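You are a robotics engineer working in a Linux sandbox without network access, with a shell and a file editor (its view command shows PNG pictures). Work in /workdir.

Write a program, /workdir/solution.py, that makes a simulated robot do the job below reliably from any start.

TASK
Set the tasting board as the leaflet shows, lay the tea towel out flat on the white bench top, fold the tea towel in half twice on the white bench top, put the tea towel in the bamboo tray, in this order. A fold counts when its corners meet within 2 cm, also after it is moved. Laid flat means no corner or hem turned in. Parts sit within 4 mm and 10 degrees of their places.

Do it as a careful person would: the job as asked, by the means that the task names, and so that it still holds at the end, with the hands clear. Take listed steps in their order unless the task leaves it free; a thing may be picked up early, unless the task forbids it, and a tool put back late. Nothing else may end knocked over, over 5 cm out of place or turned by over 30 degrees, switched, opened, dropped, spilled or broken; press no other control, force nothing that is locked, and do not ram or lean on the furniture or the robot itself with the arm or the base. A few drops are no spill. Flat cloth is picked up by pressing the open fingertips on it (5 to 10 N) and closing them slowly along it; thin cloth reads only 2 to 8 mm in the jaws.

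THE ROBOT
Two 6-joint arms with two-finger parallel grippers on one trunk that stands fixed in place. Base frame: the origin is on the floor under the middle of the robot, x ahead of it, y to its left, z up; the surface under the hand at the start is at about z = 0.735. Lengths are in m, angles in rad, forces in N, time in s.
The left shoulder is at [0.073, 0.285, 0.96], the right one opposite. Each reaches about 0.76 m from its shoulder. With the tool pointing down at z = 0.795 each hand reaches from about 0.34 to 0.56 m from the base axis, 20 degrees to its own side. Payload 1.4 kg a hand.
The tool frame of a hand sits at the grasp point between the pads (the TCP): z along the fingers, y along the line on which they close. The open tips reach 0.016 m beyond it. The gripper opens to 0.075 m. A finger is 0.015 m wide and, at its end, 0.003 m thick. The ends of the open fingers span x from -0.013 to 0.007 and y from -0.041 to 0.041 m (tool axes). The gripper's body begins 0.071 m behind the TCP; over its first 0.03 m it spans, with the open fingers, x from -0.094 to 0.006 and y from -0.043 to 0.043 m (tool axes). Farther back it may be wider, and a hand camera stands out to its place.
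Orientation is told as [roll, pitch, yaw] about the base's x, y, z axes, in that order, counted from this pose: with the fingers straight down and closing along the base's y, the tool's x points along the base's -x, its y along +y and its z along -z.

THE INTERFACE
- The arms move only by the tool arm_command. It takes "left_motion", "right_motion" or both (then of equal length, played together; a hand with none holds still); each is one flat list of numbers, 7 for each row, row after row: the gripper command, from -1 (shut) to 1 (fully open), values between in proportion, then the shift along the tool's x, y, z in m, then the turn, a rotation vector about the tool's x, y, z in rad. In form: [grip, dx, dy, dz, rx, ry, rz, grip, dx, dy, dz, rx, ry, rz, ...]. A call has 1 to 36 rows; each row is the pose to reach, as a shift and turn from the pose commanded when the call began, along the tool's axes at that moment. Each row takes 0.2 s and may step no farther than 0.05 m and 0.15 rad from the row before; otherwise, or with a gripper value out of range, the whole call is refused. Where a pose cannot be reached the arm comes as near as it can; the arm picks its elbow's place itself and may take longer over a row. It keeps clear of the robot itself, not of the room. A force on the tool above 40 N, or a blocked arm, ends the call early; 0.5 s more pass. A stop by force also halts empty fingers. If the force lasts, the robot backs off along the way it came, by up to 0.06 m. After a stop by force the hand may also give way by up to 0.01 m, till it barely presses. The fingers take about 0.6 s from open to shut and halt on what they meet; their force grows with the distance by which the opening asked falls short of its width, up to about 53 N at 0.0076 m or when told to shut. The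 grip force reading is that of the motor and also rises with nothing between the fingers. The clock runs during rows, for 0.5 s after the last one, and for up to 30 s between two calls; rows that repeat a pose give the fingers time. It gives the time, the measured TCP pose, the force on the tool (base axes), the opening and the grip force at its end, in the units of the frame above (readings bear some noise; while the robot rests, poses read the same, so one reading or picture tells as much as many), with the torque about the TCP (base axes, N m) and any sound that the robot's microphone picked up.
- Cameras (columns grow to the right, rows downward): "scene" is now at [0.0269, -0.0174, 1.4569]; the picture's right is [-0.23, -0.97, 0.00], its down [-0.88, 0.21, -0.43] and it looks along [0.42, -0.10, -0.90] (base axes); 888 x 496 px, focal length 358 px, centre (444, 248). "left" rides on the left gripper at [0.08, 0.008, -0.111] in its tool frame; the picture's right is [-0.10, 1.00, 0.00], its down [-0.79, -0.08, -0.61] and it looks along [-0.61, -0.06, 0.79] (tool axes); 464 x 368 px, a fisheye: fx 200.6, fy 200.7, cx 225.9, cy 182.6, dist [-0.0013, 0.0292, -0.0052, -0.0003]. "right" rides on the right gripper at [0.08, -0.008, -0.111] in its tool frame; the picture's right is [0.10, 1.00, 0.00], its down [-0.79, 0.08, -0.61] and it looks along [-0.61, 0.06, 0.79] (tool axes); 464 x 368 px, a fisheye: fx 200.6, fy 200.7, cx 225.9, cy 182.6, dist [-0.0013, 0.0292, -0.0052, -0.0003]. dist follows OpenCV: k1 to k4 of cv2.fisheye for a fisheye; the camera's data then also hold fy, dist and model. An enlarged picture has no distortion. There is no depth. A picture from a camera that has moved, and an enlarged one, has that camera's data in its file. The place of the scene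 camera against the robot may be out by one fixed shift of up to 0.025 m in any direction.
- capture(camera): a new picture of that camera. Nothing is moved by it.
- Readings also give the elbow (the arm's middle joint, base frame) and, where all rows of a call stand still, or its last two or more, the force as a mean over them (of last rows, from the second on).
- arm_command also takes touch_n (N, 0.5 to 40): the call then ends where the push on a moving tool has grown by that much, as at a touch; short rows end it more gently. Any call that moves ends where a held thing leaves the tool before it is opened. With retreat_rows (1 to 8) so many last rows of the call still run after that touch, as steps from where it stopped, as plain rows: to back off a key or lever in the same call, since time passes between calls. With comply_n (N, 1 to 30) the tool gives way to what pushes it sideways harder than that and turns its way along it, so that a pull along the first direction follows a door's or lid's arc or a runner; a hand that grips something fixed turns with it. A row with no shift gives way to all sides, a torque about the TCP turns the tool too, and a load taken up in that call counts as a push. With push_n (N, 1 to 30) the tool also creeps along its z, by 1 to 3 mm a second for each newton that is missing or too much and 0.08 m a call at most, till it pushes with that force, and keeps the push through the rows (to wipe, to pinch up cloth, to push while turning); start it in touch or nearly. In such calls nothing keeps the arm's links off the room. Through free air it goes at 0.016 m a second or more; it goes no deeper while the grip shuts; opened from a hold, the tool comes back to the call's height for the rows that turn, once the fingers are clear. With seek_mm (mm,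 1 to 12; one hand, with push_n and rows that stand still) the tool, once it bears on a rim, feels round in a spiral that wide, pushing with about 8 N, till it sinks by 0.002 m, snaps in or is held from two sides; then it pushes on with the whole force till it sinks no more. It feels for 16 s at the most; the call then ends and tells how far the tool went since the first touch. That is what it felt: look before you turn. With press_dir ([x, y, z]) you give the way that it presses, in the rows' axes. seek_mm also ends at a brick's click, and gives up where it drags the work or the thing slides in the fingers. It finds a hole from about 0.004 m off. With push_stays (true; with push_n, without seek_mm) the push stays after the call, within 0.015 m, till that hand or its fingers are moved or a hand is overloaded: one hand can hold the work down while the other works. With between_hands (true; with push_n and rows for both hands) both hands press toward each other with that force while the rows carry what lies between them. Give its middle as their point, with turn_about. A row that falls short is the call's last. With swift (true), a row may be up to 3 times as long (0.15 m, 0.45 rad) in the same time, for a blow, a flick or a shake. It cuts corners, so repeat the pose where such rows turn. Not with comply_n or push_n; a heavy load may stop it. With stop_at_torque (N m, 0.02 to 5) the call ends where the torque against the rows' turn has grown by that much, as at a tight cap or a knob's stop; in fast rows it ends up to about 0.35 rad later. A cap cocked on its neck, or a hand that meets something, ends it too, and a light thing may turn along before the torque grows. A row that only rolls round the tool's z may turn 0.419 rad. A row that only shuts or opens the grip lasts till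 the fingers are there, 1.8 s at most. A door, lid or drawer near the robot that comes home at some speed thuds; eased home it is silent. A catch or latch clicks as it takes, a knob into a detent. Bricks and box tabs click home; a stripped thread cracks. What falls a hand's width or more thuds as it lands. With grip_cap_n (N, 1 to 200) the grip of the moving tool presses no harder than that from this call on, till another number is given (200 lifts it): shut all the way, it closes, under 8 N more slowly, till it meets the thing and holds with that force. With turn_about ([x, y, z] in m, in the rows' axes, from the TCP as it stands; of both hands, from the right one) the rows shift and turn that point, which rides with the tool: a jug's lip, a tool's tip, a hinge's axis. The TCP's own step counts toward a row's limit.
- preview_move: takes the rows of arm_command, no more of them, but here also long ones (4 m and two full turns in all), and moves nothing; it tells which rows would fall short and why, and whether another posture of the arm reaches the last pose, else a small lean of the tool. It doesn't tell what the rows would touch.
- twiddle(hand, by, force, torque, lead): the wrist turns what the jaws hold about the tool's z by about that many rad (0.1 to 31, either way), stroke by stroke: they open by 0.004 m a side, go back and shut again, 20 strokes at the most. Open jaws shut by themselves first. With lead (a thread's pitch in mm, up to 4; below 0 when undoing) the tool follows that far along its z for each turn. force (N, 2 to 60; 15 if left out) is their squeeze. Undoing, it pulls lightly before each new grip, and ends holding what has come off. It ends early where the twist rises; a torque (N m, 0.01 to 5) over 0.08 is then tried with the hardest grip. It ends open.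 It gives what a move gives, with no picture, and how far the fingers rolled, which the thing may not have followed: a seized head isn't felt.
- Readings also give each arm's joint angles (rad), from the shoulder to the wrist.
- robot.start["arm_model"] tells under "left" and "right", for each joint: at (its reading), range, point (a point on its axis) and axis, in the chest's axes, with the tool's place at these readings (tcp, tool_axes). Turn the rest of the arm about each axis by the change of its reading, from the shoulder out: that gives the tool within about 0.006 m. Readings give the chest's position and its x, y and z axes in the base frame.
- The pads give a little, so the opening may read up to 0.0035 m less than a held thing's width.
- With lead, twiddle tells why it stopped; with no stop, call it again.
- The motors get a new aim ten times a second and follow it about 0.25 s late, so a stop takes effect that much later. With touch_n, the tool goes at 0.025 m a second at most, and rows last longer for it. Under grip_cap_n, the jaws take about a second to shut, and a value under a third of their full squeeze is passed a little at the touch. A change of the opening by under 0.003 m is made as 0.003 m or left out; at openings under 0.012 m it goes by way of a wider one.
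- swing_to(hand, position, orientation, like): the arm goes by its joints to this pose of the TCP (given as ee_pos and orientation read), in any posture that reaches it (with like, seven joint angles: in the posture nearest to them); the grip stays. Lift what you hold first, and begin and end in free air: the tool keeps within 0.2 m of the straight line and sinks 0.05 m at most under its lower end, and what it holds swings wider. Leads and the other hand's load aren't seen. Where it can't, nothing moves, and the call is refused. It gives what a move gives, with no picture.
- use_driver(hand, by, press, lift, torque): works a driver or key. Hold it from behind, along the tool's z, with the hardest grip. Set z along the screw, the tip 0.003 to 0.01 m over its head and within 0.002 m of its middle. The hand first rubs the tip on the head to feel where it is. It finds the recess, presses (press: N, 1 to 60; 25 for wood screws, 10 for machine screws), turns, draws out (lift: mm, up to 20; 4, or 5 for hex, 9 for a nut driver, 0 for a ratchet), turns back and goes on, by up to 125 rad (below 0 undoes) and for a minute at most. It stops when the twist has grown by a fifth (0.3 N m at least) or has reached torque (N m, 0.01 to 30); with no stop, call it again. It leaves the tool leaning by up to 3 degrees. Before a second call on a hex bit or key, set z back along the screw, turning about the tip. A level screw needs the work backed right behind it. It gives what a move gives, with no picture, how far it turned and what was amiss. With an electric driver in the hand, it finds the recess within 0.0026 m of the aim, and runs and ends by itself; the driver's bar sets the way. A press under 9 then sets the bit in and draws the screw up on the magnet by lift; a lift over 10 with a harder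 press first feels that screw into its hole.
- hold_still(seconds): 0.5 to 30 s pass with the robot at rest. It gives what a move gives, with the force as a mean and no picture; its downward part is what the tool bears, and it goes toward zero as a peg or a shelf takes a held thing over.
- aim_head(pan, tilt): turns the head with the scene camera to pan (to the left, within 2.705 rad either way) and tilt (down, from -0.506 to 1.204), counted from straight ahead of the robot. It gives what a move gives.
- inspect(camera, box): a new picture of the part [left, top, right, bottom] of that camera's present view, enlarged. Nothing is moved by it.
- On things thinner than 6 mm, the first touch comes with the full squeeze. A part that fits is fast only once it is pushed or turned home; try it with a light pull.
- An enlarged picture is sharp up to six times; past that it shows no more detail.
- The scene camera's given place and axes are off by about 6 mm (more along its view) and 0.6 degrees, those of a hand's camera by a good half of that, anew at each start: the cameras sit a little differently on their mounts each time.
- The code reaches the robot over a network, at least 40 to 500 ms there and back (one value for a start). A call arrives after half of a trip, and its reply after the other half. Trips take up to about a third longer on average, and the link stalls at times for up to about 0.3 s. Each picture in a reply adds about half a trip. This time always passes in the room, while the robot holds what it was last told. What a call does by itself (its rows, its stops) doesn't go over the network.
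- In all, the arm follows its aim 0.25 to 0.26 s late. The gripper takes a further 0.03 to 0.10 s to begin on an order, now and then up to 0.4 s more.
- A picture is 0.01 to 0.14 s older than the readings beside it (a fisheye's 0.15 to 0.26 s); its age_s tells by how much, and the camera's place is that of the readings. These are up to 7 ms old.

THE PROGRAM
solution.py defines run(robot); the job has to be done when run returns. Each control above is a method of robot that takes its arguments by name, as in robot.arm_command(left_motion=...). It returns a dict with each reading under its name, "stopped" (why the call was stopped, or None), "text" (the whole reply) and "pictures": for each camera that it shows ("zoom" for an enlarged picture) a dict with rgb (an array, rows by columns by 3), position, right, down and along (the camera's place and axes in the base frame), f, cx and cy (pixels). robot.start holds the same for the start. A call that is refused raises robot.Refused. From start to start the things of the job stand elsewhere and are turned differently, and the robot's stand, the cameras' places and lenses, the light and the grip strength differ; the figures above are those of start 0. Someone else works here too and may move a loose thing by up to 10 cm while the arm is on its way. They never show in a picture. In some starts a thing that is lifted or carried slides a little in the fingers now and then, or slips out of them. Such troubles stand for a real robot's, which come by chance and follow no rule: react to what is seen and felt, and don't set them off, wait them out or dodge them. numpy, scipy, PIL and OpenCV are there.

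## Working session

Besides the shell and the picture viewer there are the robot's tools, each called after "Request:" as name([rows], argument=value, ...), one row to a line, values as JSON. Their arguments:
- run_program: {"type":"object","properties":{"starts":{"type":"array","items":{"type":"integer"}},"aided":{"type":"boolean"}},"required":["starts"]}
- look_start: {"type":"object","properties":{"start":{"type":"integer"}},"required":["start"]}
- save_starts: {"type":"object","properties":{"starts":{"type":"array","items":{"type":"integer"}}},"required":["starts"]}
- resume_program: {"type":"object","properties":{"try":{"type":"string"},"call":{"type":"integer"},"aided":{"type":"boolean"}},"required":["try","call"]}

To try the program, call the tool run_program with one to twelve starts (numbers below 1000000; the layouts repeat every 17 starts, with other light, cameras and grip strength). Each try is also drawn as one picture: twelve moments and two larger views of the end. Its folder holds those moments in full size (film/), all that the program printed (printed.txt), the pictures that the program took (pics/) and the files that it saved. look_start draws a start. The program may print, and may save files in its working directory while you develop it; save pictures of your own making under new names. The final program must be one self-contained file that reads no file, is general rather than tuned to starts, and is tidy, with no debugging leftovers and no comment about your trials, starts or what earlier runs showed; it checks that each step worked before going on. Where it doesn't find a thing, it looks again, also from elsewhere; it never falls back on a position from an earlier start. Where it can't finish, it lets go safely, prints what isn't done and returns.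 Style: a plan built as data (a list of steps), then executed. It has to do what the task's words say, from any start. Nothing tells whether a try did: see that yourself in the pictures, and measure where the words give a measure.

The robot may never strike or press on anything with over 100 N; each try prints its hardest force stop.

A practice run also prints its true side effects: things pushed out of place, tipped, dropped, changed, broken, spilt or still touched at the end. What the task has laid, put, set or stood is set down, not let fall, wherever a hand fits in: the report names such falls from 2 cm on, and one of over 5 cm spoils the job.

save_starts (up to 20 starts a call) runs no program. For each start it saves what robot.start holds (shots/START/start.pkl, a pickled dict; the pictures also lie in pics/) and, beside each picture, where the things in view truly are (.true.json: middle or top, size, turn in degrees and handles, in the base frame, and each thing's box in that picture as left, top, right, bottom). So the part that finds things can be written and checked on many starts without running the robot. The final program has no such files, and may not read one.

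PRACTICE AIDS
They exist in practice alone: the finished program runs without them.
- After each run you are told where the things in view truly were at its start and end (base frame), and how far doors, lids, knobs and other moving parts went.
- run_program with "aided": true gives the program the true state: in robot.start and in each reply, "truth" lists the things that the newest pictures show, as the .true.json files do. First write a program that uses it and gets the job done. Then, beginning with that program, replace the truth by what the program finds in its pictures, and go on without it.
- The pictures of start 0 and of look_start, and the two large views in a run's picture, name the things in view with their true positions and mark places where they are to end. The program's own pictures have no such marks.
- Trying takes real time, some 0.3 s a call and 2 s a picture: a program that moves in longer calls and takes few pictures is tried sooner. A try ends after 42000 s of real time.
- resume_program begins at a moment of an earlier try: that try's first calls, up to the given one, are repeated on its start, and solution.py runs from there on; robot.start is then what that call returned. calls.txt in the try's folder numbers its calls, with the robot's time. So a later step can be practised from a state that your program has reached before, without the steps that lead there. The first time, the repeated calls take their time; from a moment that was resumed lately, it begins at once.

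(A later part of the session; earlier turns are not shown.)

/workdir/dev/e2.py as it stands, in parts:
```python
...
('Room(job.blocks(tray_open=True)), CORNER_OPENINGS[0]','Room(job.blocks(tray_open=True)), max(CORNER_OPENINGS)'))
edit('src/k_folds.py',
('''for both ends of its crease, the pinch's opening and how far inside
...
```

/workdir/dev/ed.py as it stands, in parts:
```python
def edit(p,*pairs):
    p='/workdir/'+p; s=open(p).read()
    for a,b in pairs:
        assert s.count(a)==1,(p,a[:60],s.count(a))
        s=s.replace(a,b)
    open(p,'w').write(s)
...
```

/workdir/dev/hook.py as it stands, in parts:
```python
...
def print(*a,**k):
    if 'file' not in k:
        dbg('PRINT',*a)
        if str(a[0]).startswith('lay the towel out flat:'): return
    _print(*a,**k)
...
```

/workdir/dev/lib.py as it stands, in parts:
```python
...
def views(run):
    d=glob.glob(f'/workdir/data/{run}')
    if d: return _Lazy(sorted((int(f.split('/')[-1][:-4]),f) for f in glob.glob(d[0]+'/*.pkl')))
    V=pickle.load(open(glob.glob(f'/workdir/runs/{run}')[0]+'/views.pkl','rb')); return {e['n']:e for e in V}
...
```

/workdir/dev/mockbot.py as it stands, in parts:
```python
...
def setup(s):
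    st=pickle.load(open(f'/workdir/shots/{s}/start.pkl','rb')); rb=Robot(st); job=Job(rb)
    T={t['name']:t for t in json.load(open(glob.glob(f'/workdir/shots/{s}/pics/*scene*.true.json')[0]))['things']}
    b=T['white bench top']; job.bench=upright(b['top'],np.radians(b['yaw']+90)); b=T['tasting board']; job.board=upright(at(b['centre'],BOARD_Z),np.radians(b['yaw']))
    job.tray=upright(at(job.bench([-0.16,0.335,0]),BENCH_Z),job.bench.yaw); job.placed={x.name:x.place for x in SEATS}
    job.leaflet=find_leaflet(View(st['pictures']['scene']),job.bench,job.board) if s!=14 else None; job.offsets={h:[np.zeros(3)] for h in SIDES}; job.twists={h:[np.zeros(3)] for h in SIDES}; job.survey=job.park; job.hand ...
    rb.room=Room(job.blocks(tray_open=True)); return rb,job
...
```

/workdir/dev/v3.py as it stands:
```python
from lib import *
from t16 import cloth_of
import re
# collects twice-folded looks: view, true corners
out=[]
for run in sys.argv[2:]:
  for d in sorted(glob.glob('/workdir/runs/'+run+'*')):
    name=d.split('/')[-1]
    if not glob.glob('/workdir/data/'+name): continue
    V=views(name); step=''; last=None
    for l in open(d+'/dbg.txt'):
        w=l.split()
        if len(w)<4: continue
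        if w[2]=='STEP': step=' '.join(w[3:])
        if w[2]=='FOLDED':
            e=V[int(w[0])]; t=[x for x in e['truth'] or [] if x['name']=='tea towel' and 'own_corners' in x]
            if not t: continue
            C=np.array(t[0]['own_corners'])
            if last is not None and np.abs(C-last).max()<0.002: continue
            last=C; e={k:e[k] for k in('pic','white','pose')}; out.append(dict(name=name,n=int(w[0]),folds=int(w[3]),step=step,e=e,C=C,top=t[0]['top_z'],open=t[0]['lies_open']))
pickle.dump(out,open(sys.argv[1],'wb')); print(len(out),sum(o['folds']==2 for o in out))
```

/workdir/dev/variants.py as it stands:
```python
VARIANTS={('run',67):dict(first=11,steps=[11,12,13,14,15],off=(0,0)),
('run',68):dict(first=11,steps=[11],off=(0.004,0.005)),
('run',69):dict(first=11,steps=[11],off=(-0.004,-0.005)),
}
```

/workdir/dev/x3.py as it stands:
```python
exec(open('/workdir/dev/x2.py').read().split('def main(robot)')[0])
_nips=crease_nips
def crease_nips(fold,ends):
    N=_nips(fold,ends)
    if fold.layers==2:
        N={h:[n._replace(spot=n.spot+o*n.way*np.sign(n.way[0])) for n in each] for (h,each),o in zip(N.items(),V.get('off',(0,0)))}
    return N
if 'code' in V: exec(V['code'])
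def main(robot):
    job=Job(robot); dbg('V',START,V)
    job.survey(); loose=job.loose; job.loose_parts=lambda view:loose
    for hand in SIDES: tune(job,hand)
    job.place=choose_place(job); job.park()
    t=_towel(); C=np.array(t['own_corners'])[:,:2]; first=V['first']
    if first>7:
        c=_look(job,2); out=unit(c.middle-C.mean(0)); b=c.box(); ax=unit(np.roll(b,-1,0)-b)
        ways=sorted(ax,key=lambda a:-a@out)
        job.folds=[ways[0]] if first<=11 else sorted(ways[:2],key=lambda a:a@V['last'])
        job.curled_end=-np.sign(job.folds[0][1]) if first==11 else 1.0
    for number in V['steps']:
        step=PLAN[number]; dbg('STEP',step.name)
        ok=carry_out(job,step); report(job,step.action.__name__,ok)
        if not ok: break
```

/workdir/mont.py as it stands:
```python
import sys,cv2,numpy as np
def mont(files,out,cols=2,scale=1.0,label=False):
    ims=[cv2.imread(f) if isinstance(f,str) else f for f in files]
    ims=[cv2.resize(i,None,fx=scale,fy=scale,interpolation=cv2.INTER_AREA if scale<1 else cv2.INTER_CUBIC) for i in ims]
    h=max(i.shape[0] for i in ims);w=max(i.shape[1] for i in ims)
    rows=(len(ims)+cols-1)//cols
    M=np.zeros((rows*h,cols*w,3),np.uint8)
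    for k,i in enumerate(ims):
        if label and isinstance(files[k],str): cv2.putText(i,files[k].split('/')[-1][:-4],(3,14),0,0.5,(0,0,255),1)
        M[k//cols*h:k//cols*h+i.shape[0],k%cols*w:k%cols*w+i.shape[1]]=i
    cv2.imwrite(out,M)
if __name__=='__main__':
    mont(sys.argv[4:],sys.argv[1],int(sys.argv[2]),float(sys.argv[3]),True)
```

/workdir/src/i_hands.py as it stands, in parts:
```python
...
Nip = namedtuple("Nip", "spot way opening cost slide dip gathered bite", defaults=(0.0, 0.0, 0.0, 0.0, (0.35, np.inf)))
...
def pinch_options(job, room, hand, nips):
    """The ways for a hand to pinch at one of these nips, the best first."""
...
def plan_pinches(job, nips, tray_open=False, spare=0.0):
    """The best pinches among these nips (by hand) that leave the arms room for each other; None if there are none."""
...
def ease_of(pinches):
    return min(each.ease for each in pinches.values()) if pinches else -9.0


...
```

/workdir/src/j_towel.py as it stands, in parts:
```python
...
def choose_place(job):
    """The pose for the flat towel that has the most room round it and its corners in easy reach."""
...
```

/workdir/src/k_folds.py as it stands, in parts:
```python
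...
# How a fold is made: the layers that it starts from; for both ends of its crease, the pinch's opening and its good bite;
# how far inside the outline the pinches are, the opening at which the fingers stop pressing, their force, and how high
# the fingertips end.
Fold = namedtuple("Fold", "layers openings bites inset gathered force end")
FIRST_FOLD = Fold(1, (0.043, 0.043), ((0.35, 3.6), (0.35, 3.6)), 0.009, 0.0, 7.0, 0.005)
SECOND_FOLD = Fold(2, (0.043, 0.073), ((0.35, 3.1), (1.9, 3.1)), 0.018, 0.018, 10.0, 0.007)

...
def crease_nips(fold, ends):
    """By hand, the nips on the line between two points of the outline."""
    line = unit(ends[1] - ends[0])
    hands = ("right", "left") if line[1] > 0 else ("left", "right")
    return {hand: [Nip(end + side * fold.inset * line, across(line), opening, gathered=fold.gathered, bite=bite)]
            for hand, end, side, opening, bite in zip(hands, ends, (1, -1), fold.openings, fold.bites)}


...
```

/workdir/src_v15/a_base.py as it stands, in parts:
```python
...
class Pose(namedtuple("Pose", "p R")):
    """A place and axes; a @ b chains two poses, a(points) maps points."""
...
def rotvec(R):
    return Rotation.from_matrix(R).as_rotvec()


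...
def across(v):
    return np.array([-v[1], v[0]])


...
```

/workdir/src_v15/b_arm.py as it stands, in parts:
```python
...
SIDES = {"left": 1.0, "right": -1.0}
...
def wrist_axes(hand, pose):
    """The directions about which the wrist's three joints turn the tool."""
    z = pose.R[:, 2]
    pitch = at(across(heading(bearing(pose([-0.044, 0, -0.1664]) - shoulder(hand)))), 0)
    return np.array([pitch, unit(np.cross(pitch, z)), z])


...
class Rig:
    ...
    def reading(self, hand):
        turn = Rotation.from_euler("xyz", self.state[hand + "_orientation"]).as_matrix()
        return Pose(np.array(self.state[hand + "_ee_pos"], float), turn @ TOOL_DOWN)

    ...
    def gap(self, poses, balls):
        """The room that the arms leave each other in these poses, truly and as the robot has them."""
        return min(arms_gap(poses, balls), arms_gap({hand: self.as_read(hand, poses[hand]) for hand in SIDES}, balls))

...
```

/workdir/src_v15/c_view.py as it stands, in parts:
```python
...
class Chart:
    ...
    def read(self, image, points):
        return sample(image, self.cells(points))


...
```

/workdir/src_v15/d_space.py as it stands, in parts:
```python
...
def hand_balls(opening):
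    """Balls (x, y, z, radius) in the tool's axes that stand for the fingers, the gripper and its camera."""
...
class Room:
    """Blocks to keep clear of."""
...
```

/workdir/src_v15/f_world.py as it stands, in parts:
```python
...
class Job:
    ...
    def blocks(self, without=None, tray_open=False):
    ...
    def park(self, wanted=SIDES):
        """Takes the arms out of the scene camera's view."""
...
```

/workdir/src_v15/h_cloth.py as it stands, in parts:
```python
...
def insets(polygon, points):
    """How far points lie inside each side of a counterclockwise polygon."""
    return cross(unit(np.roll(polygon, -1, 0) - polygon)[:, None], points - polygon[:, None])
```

```bash
cd /workdir/dev; cat mockbot.py | head -70; cat > w1.py <<'EOF'
import lib
from t16 import *
import json,time
exec(open('x2.py').read().split('class TimeUp')[0]); lib.V=V
exec(open('mockbot.py').read())
lib.dbg=lambda *a:None
rb,job=setup(250%17); job.park(); job.place=choose_place(job); rig=job.rig
for run,n in(('067_start250',27),('066_start250',465)):
    e=views(run)[n]; st=rig.state; rig.state=e['state']
    for h in SIDES:
        r=rig.reading(h); t=Pose(*e['tools'][h]); rig.offset[h]=t.p-r.p; rig.twist[h]=np.linalg.solve(wrist_axes(h,r).T,rotvec(t.R@r.R.T))
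    rig.state=st
    print(rig.offset,rig.twist)
    ends=np.array([[0.419,-0.064],[0.428,0.084]])
    for op in((0.039,0.067),(0.043,0.073)):
      for inset in(0.018,0.014,0.01):
        N=crease_nips(SECOND_FOLD._replace(openings=op,inset=inset),ends); p=plan_pinches(job,N)
        room=Room(job.blocks())
        O={h:pinch_options(job,room,h,N[h]) for h in N}
        G=max((rig.gap({'left':a.tool,'right':b.tool},hand_balls(0.05)),a.ease,b.ease) for a in O['left'] for b in O['right'])
        print(op,inset,ease_of(p),np.round(G,3),{h:[(round(np.arccos(-o.tool.R[2,2]),2),round(o.ease,2)) for o in O[h]] for h in O} if inset==0.018 else '')
EOF
python3 w1.py
```

```text
class Robot:
    class Refused(Exception): pass
    def __init__(s,st):
        s.start={k:v for k,v in st.items() if k!='pictures'}; s.st=dict(s.start); s.worst=9; s.rows=0; s.gap=1; s.room=None; s.clear=1
        s.P={h:Rig(s).reading(h) for h in SIDES}
    def preview_move(s,**k): return dict(text='')
    def hold_still(s,**k): return dict(s.st,stopped=None,text='')
    def arm_command(s,**k):
        rows={}; where=[f.name for f in __import__('traceback').extract_stack() if f.name not in('move','play','call','_c','arm_command','trial','<module>','push_on','haul')][-2:]
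        for h in SIDES:
            if h+'_motion' not in k: continue
            R=np.reshape(k[h+'_motion'],(-1,7)); assert len(R)<=36; P0=s.P[h]; last=P0; rows[h]=[]
            for r in R:
                P=P0@Pose(r[1:4],rot(r[4:])); m=3 if k.get('swift') else 1; assert norm(P.p-last.p)<0.0501*m and norm(rotvec(last.R.T@P.R))<0.1501*m; last=P; A=P; P=P.shifted(UP*max(BENCH_Z+0.001-tips_of(P)[2],0)); rows[h].append(A)
                w=min(slack(h,P),body_gap(h,A)/0.015)
                if w<s.worst: s.worst=w; s.swhere=(h[0],P.p.round(2).tolist(),*where)
                if s.room:
                    B=hand_balls(max((r[0]+1)/2*.075,0.002)); g=s.room.gap(P,B)
                    if g<s.clear: s.clear=g; s.where=(h[0],P.p.round(2).tolist(),int(np.argmin([Room([b]).gap(P,B) for b in s.room.blocks])),*where)
            s.P[h]=A; s.st[h+'_ee_pos']=P.p; s.st[h+'_orientation']=Rotation.from_matrix(P.R@TOOL_DOWN).as_euler('xyz'); s.st[h+'_gripper_width']=max((r[0]+1)/2*.075,0.004)
            s.st[h+"_contact_force"]=[0,0,0]; s.st[h+'_joint angles']=np.insert(joints_for(h,P),2,0)
        s.rows+=len(R)
        if k.get('swift') and 0: h='left'; print('swift',[round(float(norm(b.p-a.p)),3) for a,b in zip(rows[h],rows[h][1:])],[round(float(P.R[2,2]),2) for P in rows[h]])
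        for i in range(0,len(R),2):
            g=arms_gap({h:rows[h][i] if h in rows else s.P[h] for h in SIDES},hand_balls(0.02))
            if g<s.gap: s.gap=g; s.gwhere=where+[np.round([rows[h][i].p if h in rows else s.P[h].p for h in SIDES],2).tolist(),[round((rows[h][i] if h in rows else s.P[h]).R[2,2],2) for h in SIDES]]
        return dict(s.st,stopped=None,text='')
def synth(poly):
    mid=np.mean(poly,0); pic=dict(position=[*mid,1.5],right=[0,-1,0],down=[-1,0,0],along=[0,0,-1],f=900,cx=300,cy=300,rgb=np.full((600,600,3),200,np.uint8))
    v=View(pic,np.full(3,200.)); cv2.fillPoly(pic['rgb'],[np.round(v.project(lifted(poly,BENCH_Z))).astype(np.int32)],(70,140,138)); return Cloth(View(pic,np.full(3,200.)),lifted(poly,BENCH_Z))
def setup(s):
    st=pickle.load(open(f'/workdir/shots/{s}/start.pkl','rb')); rb=Robot(st); job=Job(rb)
    T={t['name']:t for t in json.load(open(glob.glob(f'/workdir/shots/{s}/pics/*scene*.true.json')[0]))['things']}
    b=T['white bench top']; job.bench=upright(b['top'],np.radians(b['yaw']+90)); b=T['tasting board']; job.board=upright(at(b['centre'],BOARD_Z),np.radians(b['yaw']))
    job.tray=upright(at(job.bench([-0.16,0.335,0]),BENCH_Z),job.bench.yaw); job.placed={x.name:x.place for x in SEATS}
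    job.leaflet=find_leaflet(View(st['pictures']['scene']),job.bench,job.board) if s!=14 else None; job.offsets={h:[np.zeros(3)] for h in SIDES}; job.twists={h:[np.zeros(3)] for h in SIDES}; job.survey=job.park; job.hand_view=lambda h:None
    rb.room=Room(job.blocks(tray_open=True)); return rb,job
lib.sight_cloth=lib.sight_close=lambda *a:None
def trial(name,rb,f,*a):
    rb.worst,rb.gap,rb.clear,rb.rows=9,1,1,0; t=time.time()
    try: f(*a); r=''
    except Trouble as x: r=str(x)
    bad=[f'slack {rb.worst:.2f} {rb.swhere}']*int(rb.worst<-0.1) if rb.worst<9 else []
    if rb.clear<0.002: bad.append(f'clear {rb.clear*1e3:.0f} {rb.where}')
    if rb.gap<0: bad.append(f'gap {rb.gap*1e3:.0f} {rb.gwhere}')
    print(name+('['+' '.join(bad+[r]).replace("'",'')+']' if bad or r else ''),end=' ')
_hang=lib.hang_up
def _h(job,c,p):
    t,a=_hang(job,c,p); return t,0.25
lib.hang_up=_h
lib.wind_up=lambda *a:np.zeros(6); lib.JOINT_DRAG=lib.JOINT_DRAG*0.001
{'left': array([0.0178, 0.0028, 0.0062]), 'right': array([ 0.0126, -0.006 ,  0.0048])} {'left': array([-0.0215,  0.0213,  0.07  ]), 'right': array([-0.0647, -0.0201,  0.053 ])}
(0.039, 0.067) 0.018 -9.0 [-0.001  0.333  0.637] {'right': [(np.float64(0.0), 0.89), (np.float64(0.12), 0.89), (np.float64(0.25), 0.87), (np.float64(0.38), 0.83), (np.float64(0.5), 0.79), (np.float64(0.62), 0.74), (np.float64(0.72), 0.69), (np.float64(0.8), 0.64)], 'left': [(np.float64(0.0), 0.87), (np.float64(0.12), 0.87), (np.float64(0.25), 0.85), (np.float64(0.38), 0.81), (np.float64(0.5), 0.77), (np.float64(0.62), 0.72), (np.float64(0.72), np.float64(0.33))]}
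(0.039, 0.067) 0.014 0.33188624221629537 [0.007 0.332 0.636] 
(0.039, 0.067) 0.01 0.3309090126631118 [0.015 0.331 0.635] 
(0.043, 0.073) 0.018 -9.0 [-0.001  0.333  0.637] {'right': [(np.float64(0.0), 0.89), (np.float64(0.12), 0.89), (np.float64(0.25), 0.87), (np.float64(0.38), 0.83), (np.float64(0.5), 0.79), (np.float64(0.62), 0.74), (np.float64(0.72), 0.69), (np.float64(0.8), 0.64)], 'left': [(np.float64(0.0), 0.87), (np.float64(0.12), 0.87), (np.float64(0.25), 0.85), (np.float64(0.38), 0.81), (np.float64(0.5), 0.77), (np.float64(0.62), 0.72), (np.float64(0.72), np.float64(0.33))]}
(0.043, 0.073) 0.014 0.33188624221629537 [0.007 0.332 0.636] 
(0.043, 0.073) 0.01 0.3309090126631118 [0.015 0.331 0.635] 
{'left': array([ 0.0171,  0.0004, -0.0001]), 'right': array([0.0093, 0.0034, 0.0005])} {'left': array([-0.0117,  0.0141,  0.075 ]), 'right': array([-0.0452, -0.0156,  0.0489])}
(0.039, 0.067) 0.018 0.33285487681679826 [0.013 0.333 0.637] {'right': [(np.float64(0.0), 0.89), (np.float64(0.12), 0.89), (np.float64(0.25), 0.87), (np.float64(0.38), 0.83), (np.float64(0.5), 0.79), (np.float64(0.62), 0.74), (np.float64(0.72), 0.69), (np.float64(0.8), 0.64)], 'left': [(np.float64(0.0), 0.87), (np.float64(0.12), 0.87), (np.float64(0.25), 0.85), (np.float64(0.38), 0.81), (np.float64(0.5), 0.77), (np.float64(0.62), 0.72), (np.float64(0.72), np.float64(0.33))]}
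(0.039, 0.067) 0.014 0.6356489424717015 [0.021 0.332 0.636] 
(0.039, 0.067) 0.01 0.63478393959352 [0.029 0.331 0.635] 
(0.043, 0.073) 0.018 0.33285487681679826 [0.013 0.333 0.637] {'right': [(np.float64(0.0), 0.89), (np.float64(0.12), 0.89), (np.float64(0.25), 0.87), (np.float64(0.38), 0.83), (np.float64(0.5), 0.79), (np.float64(0.62), 0.74), (np.float64(0.72), 0.69), (np.float64(0.8), 0.64)], 'left': [(np.float64(0.0), 0.87), (np.float64(0.12), 0.87), (np.float64(0.25), 0.85), (np.float64(0.38), 0.81), (np.float64(0.5), 0.77), (np.float64(0.62), 0.72), (np.float64(0.72), np.float64(0.33))]}
(0.043, 0.073) 0.014 0.6356489424717015 [0.021 0.332 0.636] 
(0.043, 0.073) 0.01 0.63478393959352 [0.029 0.331 0.635] 
```

```bash
cd /workdir/dev; cat > e1.py <<'EOF'
from ed import *
edit('src/k_folds.py',('"layers openings bites inset gathered','"layers openings bites insets gathered'),
('(0.35, 3.6)), 0.009, 0.0,','(0.35, 3.6)), (0.009,), 0.0,'),('(1.9, 3.1)), 0.018, 0.018,','(1.9, 3.1)), (0.018, 0.014, 0.01), 0.018,'),
('''# how far inside the outline the pinches are, the opening at which the fingers stop pressing, their force, and how high
# the fingertips end.''','''# how far inside the outline the pinches may be, the best first; the opening at which the fingers stop pressing, their
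# force, and how high the fingertips end.'''),
('''    return {hand: [Nip(end + side * fold.inset * line, across(line), opening, gathered=fold.gathered, bite=bite)]
''','''    return {hand: [Nip(end + side * inset * line, across(line), opening, 60 * (fold.insets[0] - inset),
                       gathered=fold.gathered, bite=bite) for inset in fold.insets]
'''))
EOF
python3 e1.py; cat > variants.py <<'EOF'
VARIANTS={('run',68):dict(first=11,steps=[11,12,13,14,15],off=(0,0)),
('run',69):dict(first=11,steps=[11],off=(0.004,0.005)),
('run',70):dict(first=11,steps=[11],off=(-0.004,-0.005)),
}
EOF
python3 build.py x3.py
```

```text
3049 lines
```

Request:
resume_program(try="066_start250", call=444, aided=true)

```text
start 250: the program ran to its end; ended at 769 s after 171 calls; force stops 0; side effects: none; picture: runs/068_start250/film.png
truly, at the start (base frame, m): tasting board middle [0.466, -0.393, 0.743], turned -95.0 degrees; clay teapot middle [0.318, -0.397, 0.759], turned -105.0 degrees; teapot lid middle [0.228, -0.42, 0.748], turned -41.0 degrees; tasting cup middle [0.294, -0.249, 0.752], turned -87.0 degrees; tasting cup middle [0.256, -0.523, 0.752], turned -70.0 degrees; tasting cup middle [0.333, -0.171, 0.752], turned -93.0 degrees; tea towel middle [0.457, -0.053, 0.75], its own corners [[0.47, 0.049, 0.736], [0.441, -0.038, 0.736], [0.502, -0.148, 0.736], [0.488, 0.008, 0.74]], 28% lying open; white bench top top [0.52, -0.06, 0.735], turned -90.0 degrees; bamboo tray top [0.36, 0.275, 0.739], turned -90.0 degrees; bamboo tray middle [0.36, 0.275, 0.746], turned -90.0 degrees
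truly, at the end (base frame, m): tasting board middle [0.466, -0.393, 0.743], turned -95.0 degrees; clay teapot middle [0.318, -0.397, 0.759], turned -105.0 degrees; teapot lid middle [0.228, -0.42, 0.748], turned -41.0 degrees; tasting cup middle [0.294, -0.249, 0.752], turned -87.0 degrees; tasting cup middle [0.256, -0.523, 0.752], turned -70.0 degrees; tasting cup middle [0.333, -0.171, 0.752], turned -93.0 degrees; tea towel middle [0.371, 0.27, 0.743], its own corners [[0.443, 0.209, 0.74], [0.437, 0.203, 0.742], [0.444, 0.207, 0.742], [0.446, 0.208, 0.744]], 26% lying open; white bench top top [0.52, -0.06, 0.735], turned -90.0 degrees; bamboo tray top [0.36, 0.275, 0.739], turned -90.0 degrees
fold_ag  0.26 [ 7  9 11] n85 t307
check_t  0.26 [ 8  9 10] n169 t542
real 541 clock 767.7 calls 169
```

Request:
resume_program(try="066_start250", call=444, aided=true)

```text
start 250: the program ran to its end; ended at 630 s after 79 calls; force stops 0; side effects: none; picture: runs/069_start250/film.png
truly, at the start (base frame, m): tasting board middle [0.466, -0.393, 0.743], turned -95.0 degrees; clay teapot middle [0.318, -0.397, 0.759], turned -105.0 degrees; teapot lid middle [0.228, -0.42, 0.748], turned -41.0 degrees; tasting cup middle [0.294, -0.249, 0.752], turned -87.0 degrees; tasting cup middle [0.256, -0.523, 0.752], turned -70.0 degrees; tasting cup middle [0.333, -0.171, 0.752], turned -93.0 degrees; tea towel middle [0.457, -0.053, 0.75], its own corners [[0.47, 0.049, 0.736], [0.441, -0.038, 0.736], [0.502, -0.148, 0.736], [0.488, 0.008, 0.74]], 28% lying open; white bench top top [0.52, -0.06, 0.735], turned -90.0 degrees; bamboo tray top [0.36, 0.275, 0.739], turned -90.0 degrees; bamboo tray middle [0.36, 0.275, 0.746], turned -90.0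 degrees
truly, at the end (base frame, m): tasting board middle [0.466, -0.393, 0.743], turned -95.0 degrees; clay teapot middle [0.318, -0.397, 0.759], turned -105.0 degrees; teapot lid middle [0.228, -0.42, 0.748], turned -41.0 degrees; tasting cup middle [0.294, -0.249, 0.752], turned -87.0 degrees; tasting cup middle [0.256, -0.523, 0.752], turned -70.0 degrees; tasting cup middle [0.333, -0.171, 0.752], turned -93.0 degrees; tea towel middle [0.472, -0.03, 0.739], its own corners [[0.541, 0.032, 0.736], [0.545, 0.028, 0.738], [0.544, 0.034, 0.738], [0.543, 0.035, 0.74]], 26% lying open; white bench top top [0.52, -0.06, 0.735], turned -90.0 degrees; bamboo tray top [0.36, 0.275, 0.739], turned -90.0 degrees
fold_ag  0.26 [6 6 8] n78 t173
real 173 clock 629.4 calls 78
```

Request:
resume_program(try="066_start250", call=444, aided=true)

```text
start 250: the program ran to its end; ended at 623 s after 72 calls; force stops 0; side effects: none; picture: runs/070_start250/film.png
truly, at the start (base frame, m): tasting board middle [0.466, -0.393, 0.743], turned -95.0 degrees; clay teapot middle [0.318, -0.397, 0.759], turned -105.0 degrees; teapot lid middle [0.228, -0.42, 0.748], turned -41.0 degrees; tasting cup middle [0.294, -0.249, 0.752], turned -87.0 degrees; tasting cup middle [0.256, -0.523, 0.752], turned -70.0 degrees; tasting cup middle [0.333, -0.171, 0.752], turned -93.0 degrees; tea towel middle [0.457, -0.053, 0.75], its own corners [[0.47, 0.049, 0.736], [0.441, -0.038, 0.736], [0.502, -0.148, 0.736], [0.488, 0.008, 0.74]], 28% lying open; white bench top top [0.52, -0.06, 0.735], turned -90.0 degrees; bamboo tray top [0.36, 0.275, 0.739], turned -90.0 degrees; bamboo tray middle [0.36, 0.275, 0.746], turned -90.0 degrees
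truly, at the end (base frame, m): tasting board middle [0.466, -0.393, 0.743], turned -95.0 degrees; clay teapot middle [0.318, -0.397, 0.759], turned -105.0 degrees; teapot lid middle [0.228, -0.42, 0.748], turned -41.0 degrees; tasting cup middle [0.294, -0.249, 0.752], turned -87.0 degrees; tasting cup middle [0.256, -0.523, 0.752], turned -70.0 degrees; tasting cup middle [0.333, -0.171, 0.752], turned -93.0 degrees; tea towel middle [0.468, 0.047, 0.739], its own corners [[0.534, 0.11, 0.736], [0.543, 0.1, 0.737], [0.542, 0.109, 0.737], [0.54, 0.111, 0.739]], 26% lying open; white bench top top [0.52, -0.06, 0.735], turned -90.0 degrees; bamboo tray top [0.36, 0.275, 0.739], turned -90.0 degrees
fold_ag  0.26 [ 9 12 13] n71 t181
real 181 clock 622.1 calls 71
```

```bash
cd /workdir/dev; for r in 066_start25[026] 068 069 070; do python3 u4.py $r; done; grep "stance\|PRINT\|TRUE pressed" ../runs/068_start250/dbg.txt | cut -c1-200
```

```text
250 497 u -158,-154,124,125 v 10,8,14,17 | shut -128,-124,89,86 v 31,27,34,35 hand 2,1 w3.8,3.8 | hung v 12,5,13,20 | end u -3,7,3,-7 v 0,-8,1,7 z 1,3,3,3
252 489 u -159,-156,122,127 v -3,2,13,12 | shut -133,-126,84,84 v 15,21,35,34 hand 3,2 w4.2,2.7 | hung v -5,13,13,29 | end u 21,-2,1,-20 v -18,2,1,15 z 4,3,7,1
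256 759 u -148,-151,135,140 v -4,-8,7,9 | shut -112,-119,102,105 v 16,14,24,26 hand 0,1 w4.3,4.0 | hung v 4,-1,3,3 | end u -11,5,4,2 v 2,-3,0,2 z 1,3,6,7
250 66 u -160,-156,125,126 v 10,7,12,15 | shut -128,-125,93,90 v 25,22,28,30 hand -1,1 w4.6,2.7 | hung v 12,8,12,14 | end u -6,3,2,0 v 3,-4,0,1 z 1,2,3,5
250 59 u -166,-162,118,120 v 5,2,15,18 | shut -129,-126,93,92 v 25,22,29,31 hand -2,1 w3.8,3.2 | hung v 14,6,16,16 | end u -2,2,0,-1 v -1,-4,2,3 z 1,3,3,5
250 52 u -157,-153,127,127 v 6,4,18,21 | shut -128,-125,94,92 v 24,22,30,32 hand 3,1 w4.3,2.7 | hung v 9,2,11,14 | end u -6,4,2,0 v 2,-7,2,3 z 1,2,2,4
  61  597.8 TRUE pressed 0.5 0.746 [[268, 85, 737], [272, 82, 736], [553, 73, 736], [554, 76, 737]] ('l', [427, 68, 737], 71.0) ('r', [422, -53, 737], 43.2)
  85  640.9 PRINT fold_ag  0.26 [ 7  9 11] n85 t307
 102  662.2 TRUE pressed 0.26 0.752 [[532, 80, 736], [540, 72, 739], [540, 78, 741], [536, 78, 743]] ('l', [521, 39, 739], 13.2)
 104  665.1 TRUE stance 0.06 0.018 1.6734 0.27 0.751 [[538, 89, 736], [547, 79, 740], [546, 86, 744], [543, 87, 747]] ('l', [527, 47, 739], 41.8)
 106  668.0 TRUE stance 0.042 0.018 -1.0294 0.26 0.751 [[541, 89, 736], [550, 81, 739], [549, 87, 742], [546, 88, 744]] ('l', [536, 54, 740], 24.3)
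 108  670.3 TRUE stance 0.042 0.0235 -4.9173 0.26 0.751 [[540, 89, 736], [549, 81, 739], [548, 87, 742], [546, 88, 744]] ('l', [537, 55, 740], 19.2)
 110  673.3 TRUE stance 0.042 0.011 -3.3503 0.27 0.752 [[540, 89, 736], [549, 80, 736], [548, 87, 737], [547, 89, 741]] ('l', [540, 58, 739], 31.3)
 112  675.7 TRUE stance 0.042 0.0165 -8.6052 0.26 0.754 [[539, 89, 735], [548, 80, 736], [547, 86, 737], [547, 89, 739]] ('l', [542, 60, 740], 24.8)
 114  677.8 TRUE stance 0.042 0.004 -5.0677 0.27 0.755 [[536, 87, 736], [546, 78, 736], [545, 85, 737], [546, 89, 738]] ('l', [544, 63, 740], 37.8)
 116  680.3 TRUE stance 0.042 0.0095 -7.2612 0.26 0.754 [[535, 85, 736], [544, 76, 735], [543, 82, 736], [547, 87, 738]] ('l', [544, 62, 739], 32.7)
 118  682.4 TRUE stance 0.042 -0.003 -5.4769 0.27 0.755 [[533, 83, 736], [543, 75, 737], [541, 82, 738], [545, 88, 740]] ('l', [546, 65, 740], 44.8)
 120  684.9 TRUE stance 0.042 0.0025 -5.6595 0.27 0.755 [[534, 85, 736], [544, 76, 736], [542, 83, 737], [542, 86, 737]] ('l', [545, 63, 738], 40.0)
 121  686.7 PRINT iron_co  0.27 [ 9 12 13] n121 t412
 134  707.9 TRUE pressed 0.27 0.753 [[534, 86, 736], [543, 78, 737], [541, 85, 738], [542, 90, 738]] ('l', [485, 17, 739], 72.9)
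 141  726.2 PRINT turn_to  0.26 [ 9 12 13] n141 t474
 165  763.5 PRINT put_in_  0.26 [ 8  9 10] n165 t537
 169  767.7 PRINT check_t  0.26 [ 8  9 10] n169 t542
```

```bash
cd /workdir/dev; ls -la folded.pkl; ls ../data | cut -c1-3 | uniq -c | tr '\n' ' '; python3 v3.py folded.pkl 06; python3 v4.py t; cat t16.py
```

```text
-rw-r--r-- 1 agent agent 80790378 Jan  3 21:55 folded.pkl
      1 063      12 064       6 065      12 066       1 067       1 068       1 069       1 070 161 72
245 2914 check th d 8 d2 5 z 5,11,11,13 sides 151,152,149,156 box 159,152 miss 5,3,9,2 area 0.273
249 2305 check th d 10 d2 6 z 8,10,11,17 sides 156,153,145,150 box 154,156 miss 5,4,3,6 area 0.269
240 842 check th d 7 d2 6 z 5,6,8,12 sides 154,157,155,149 box 156,159 miss 1,1,4,2 area 0.281
244 2847 check th d 10 d2 7 z 5,6,9,13 sides 151,153,151,152 box 153,157 miss 4,2,3,1 area 0.273
250 169 check th d 10 d2 10 z 5,7,7,9 sides 152,153,153,156 box 154,157 miss 6,1,5,8 area 0.277
248 1092 check th d 20 d2 14 z 5,7,13,24 sides 148,155,150,152 box 155,151 miss 0,5,2,1 area 0.271
244 1893 check th d 24 d2 14 z 5,9,11,25 sides 153,154,145,150 box 153,156 miss 1,3,7,1 area 0.268
248 1075 check th d 19 d2 15 z 5,7,12,23 sides 153,154,147,153 box 155,156 miss 4,4,2,1 area 0.273
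244 657 check th d 19 d2 19 z 5,5,6,7 sides 148,144,156,154 box 157,161 miss 5,1,12,7 area 0.268
250 681 check th d 20 d2 20 z 5,10,11,12 sides 154,154,149,151 box 156,155 miss 8,2,7,4 area 0.270
241 811 check th d 24 d2 22 z 5,7,17,18 sides 154,155,148,159 box 159,154 miss 5,6,4,17 area 0.273
241 2087 check th d 23 d2 22 z 5,7,10,14 sides 162,162,148,166 box 168,160 miss 5,15,7,3 area 0.294
249 3537 check th d 23 d2 23 z 5,5,10,12 sides 153,146,146,162 box 161,153 miss 16,1,1,9 area 0.270
249 1592 check th d 36 d2 29 z 7,8,13,29 sides 158,150,140,155 box 155,158 miss 6,9,3,7 area 0.266
248 1861 check th d 35 d2 31 z 5,8,12,26 sides 158,155,152,162 box 160,166 miss 16,5,7,20 area 0.281
243 2409 check th d 33 d2 32 z 7,8,9,12 sides 156,151,146,164 box 157,163 miss 11,0,5,9 area 0.276
256 923 check th d 33 d2 32 z 5,5,12,16 sides 162,149,140,165 box 162,161 miss 16,2,2,4 area 0.276
248 1880 check th d 37 d2 34 z 5,7,11,23 sides 157,155,151,166 box 159,167 miss 15,5,5,22 area 0.281
244 1318 check th d 40 d2 35 z 7,9,13,29 sides 158,166,120,157 box 149,170 miss 6,23,0,5 area 0.262
from lib import *
def cloth_of(v):
    px=np.argwhere(blobs(opened(is_cloth(v),2),100)[0])[::20,::-1]
    return Cloth(v,v.on_level(px,BENCH_Z))
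def draw(c,C=None,label='',size=380,view=None):
    im=np.clip(c.chart.draw(view,view.rgb)[...,::-1]*250,0,255).astype(np.uint8); n=im.shape[0]; k=size/n
    im=np.ascontiguousarray(cv2.resize(im,(size,size),interpolation=cv2.INTER_AREA if k<1 else cv2.INTER_LINEAR).transpose(1,0,2)[::-1,::-1])
    px=lambda p:(size-1-c.chart.cells(p)*k)[...,::-1]
    for q in c.corners():
        u=px(q.point).astype(int); col=(0,0,255) if q.trust>0.4 else (255,0,0)
        cv2.circle(im,tuple(u.tolist()),2,col,-1)
        if q.trust>0.08: cv2.putText(im,f'{q.trust*100:.0f}',(int(u[0])+4,int(u[1])-4),0,.45,col,1)
    if C is not None:
        for i,u in enumerate(px(np.array(C)).astype(int)): cv2.putText(im,'abcd'[i],(int(u[0])-4,int(u[1])+4),0,.5,(0,200,255),2)
    cv2.putText(im,label,(3,14),0,.45,(0,0,0),1); return im,px
def towel_truth(e):
    t=[x for x in e['truth'] or [] if x['name']=='tea towel' and 'own_corners' in x]; return t[0] if t else None
if __name__=='__main__':
    ims=[]
    for run in ['010_start2','010_start5','010_start16']:
        V=views(run); L=[int(l.split()[0]) for l in open(f'/workdir/runs/{run}/dbg.txt') if 'TRUE look' in l]
        for k in L[:2]:
            v=view_of(V[k]); ims.append(draw(cloth_of(v),towel_truth(V[k])['own_corners'],f'{run} {k}',310,v)[0])
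    for d in sorted(glob.glob('/workdir/runs/008_*')):
        L=pickle.load(open(d+'/log.pkl','rb')); w=L and View(L[0]['pic']).white
        for e in L[1:]:
            if e['cam']!='scene' and 'zoom' not in e['cam']: continue
            v=View(e['pic'],w)
            if is_cloth(v).mean()>0.15 and not is_cloth(v)[:,0].any():
                ims.append(draw(cloth_of(v),towel_truth(e)['own_corners'],d[-7:],310,v)[0]); break
    mont(ims,'../pics/a.png',5,1)
```

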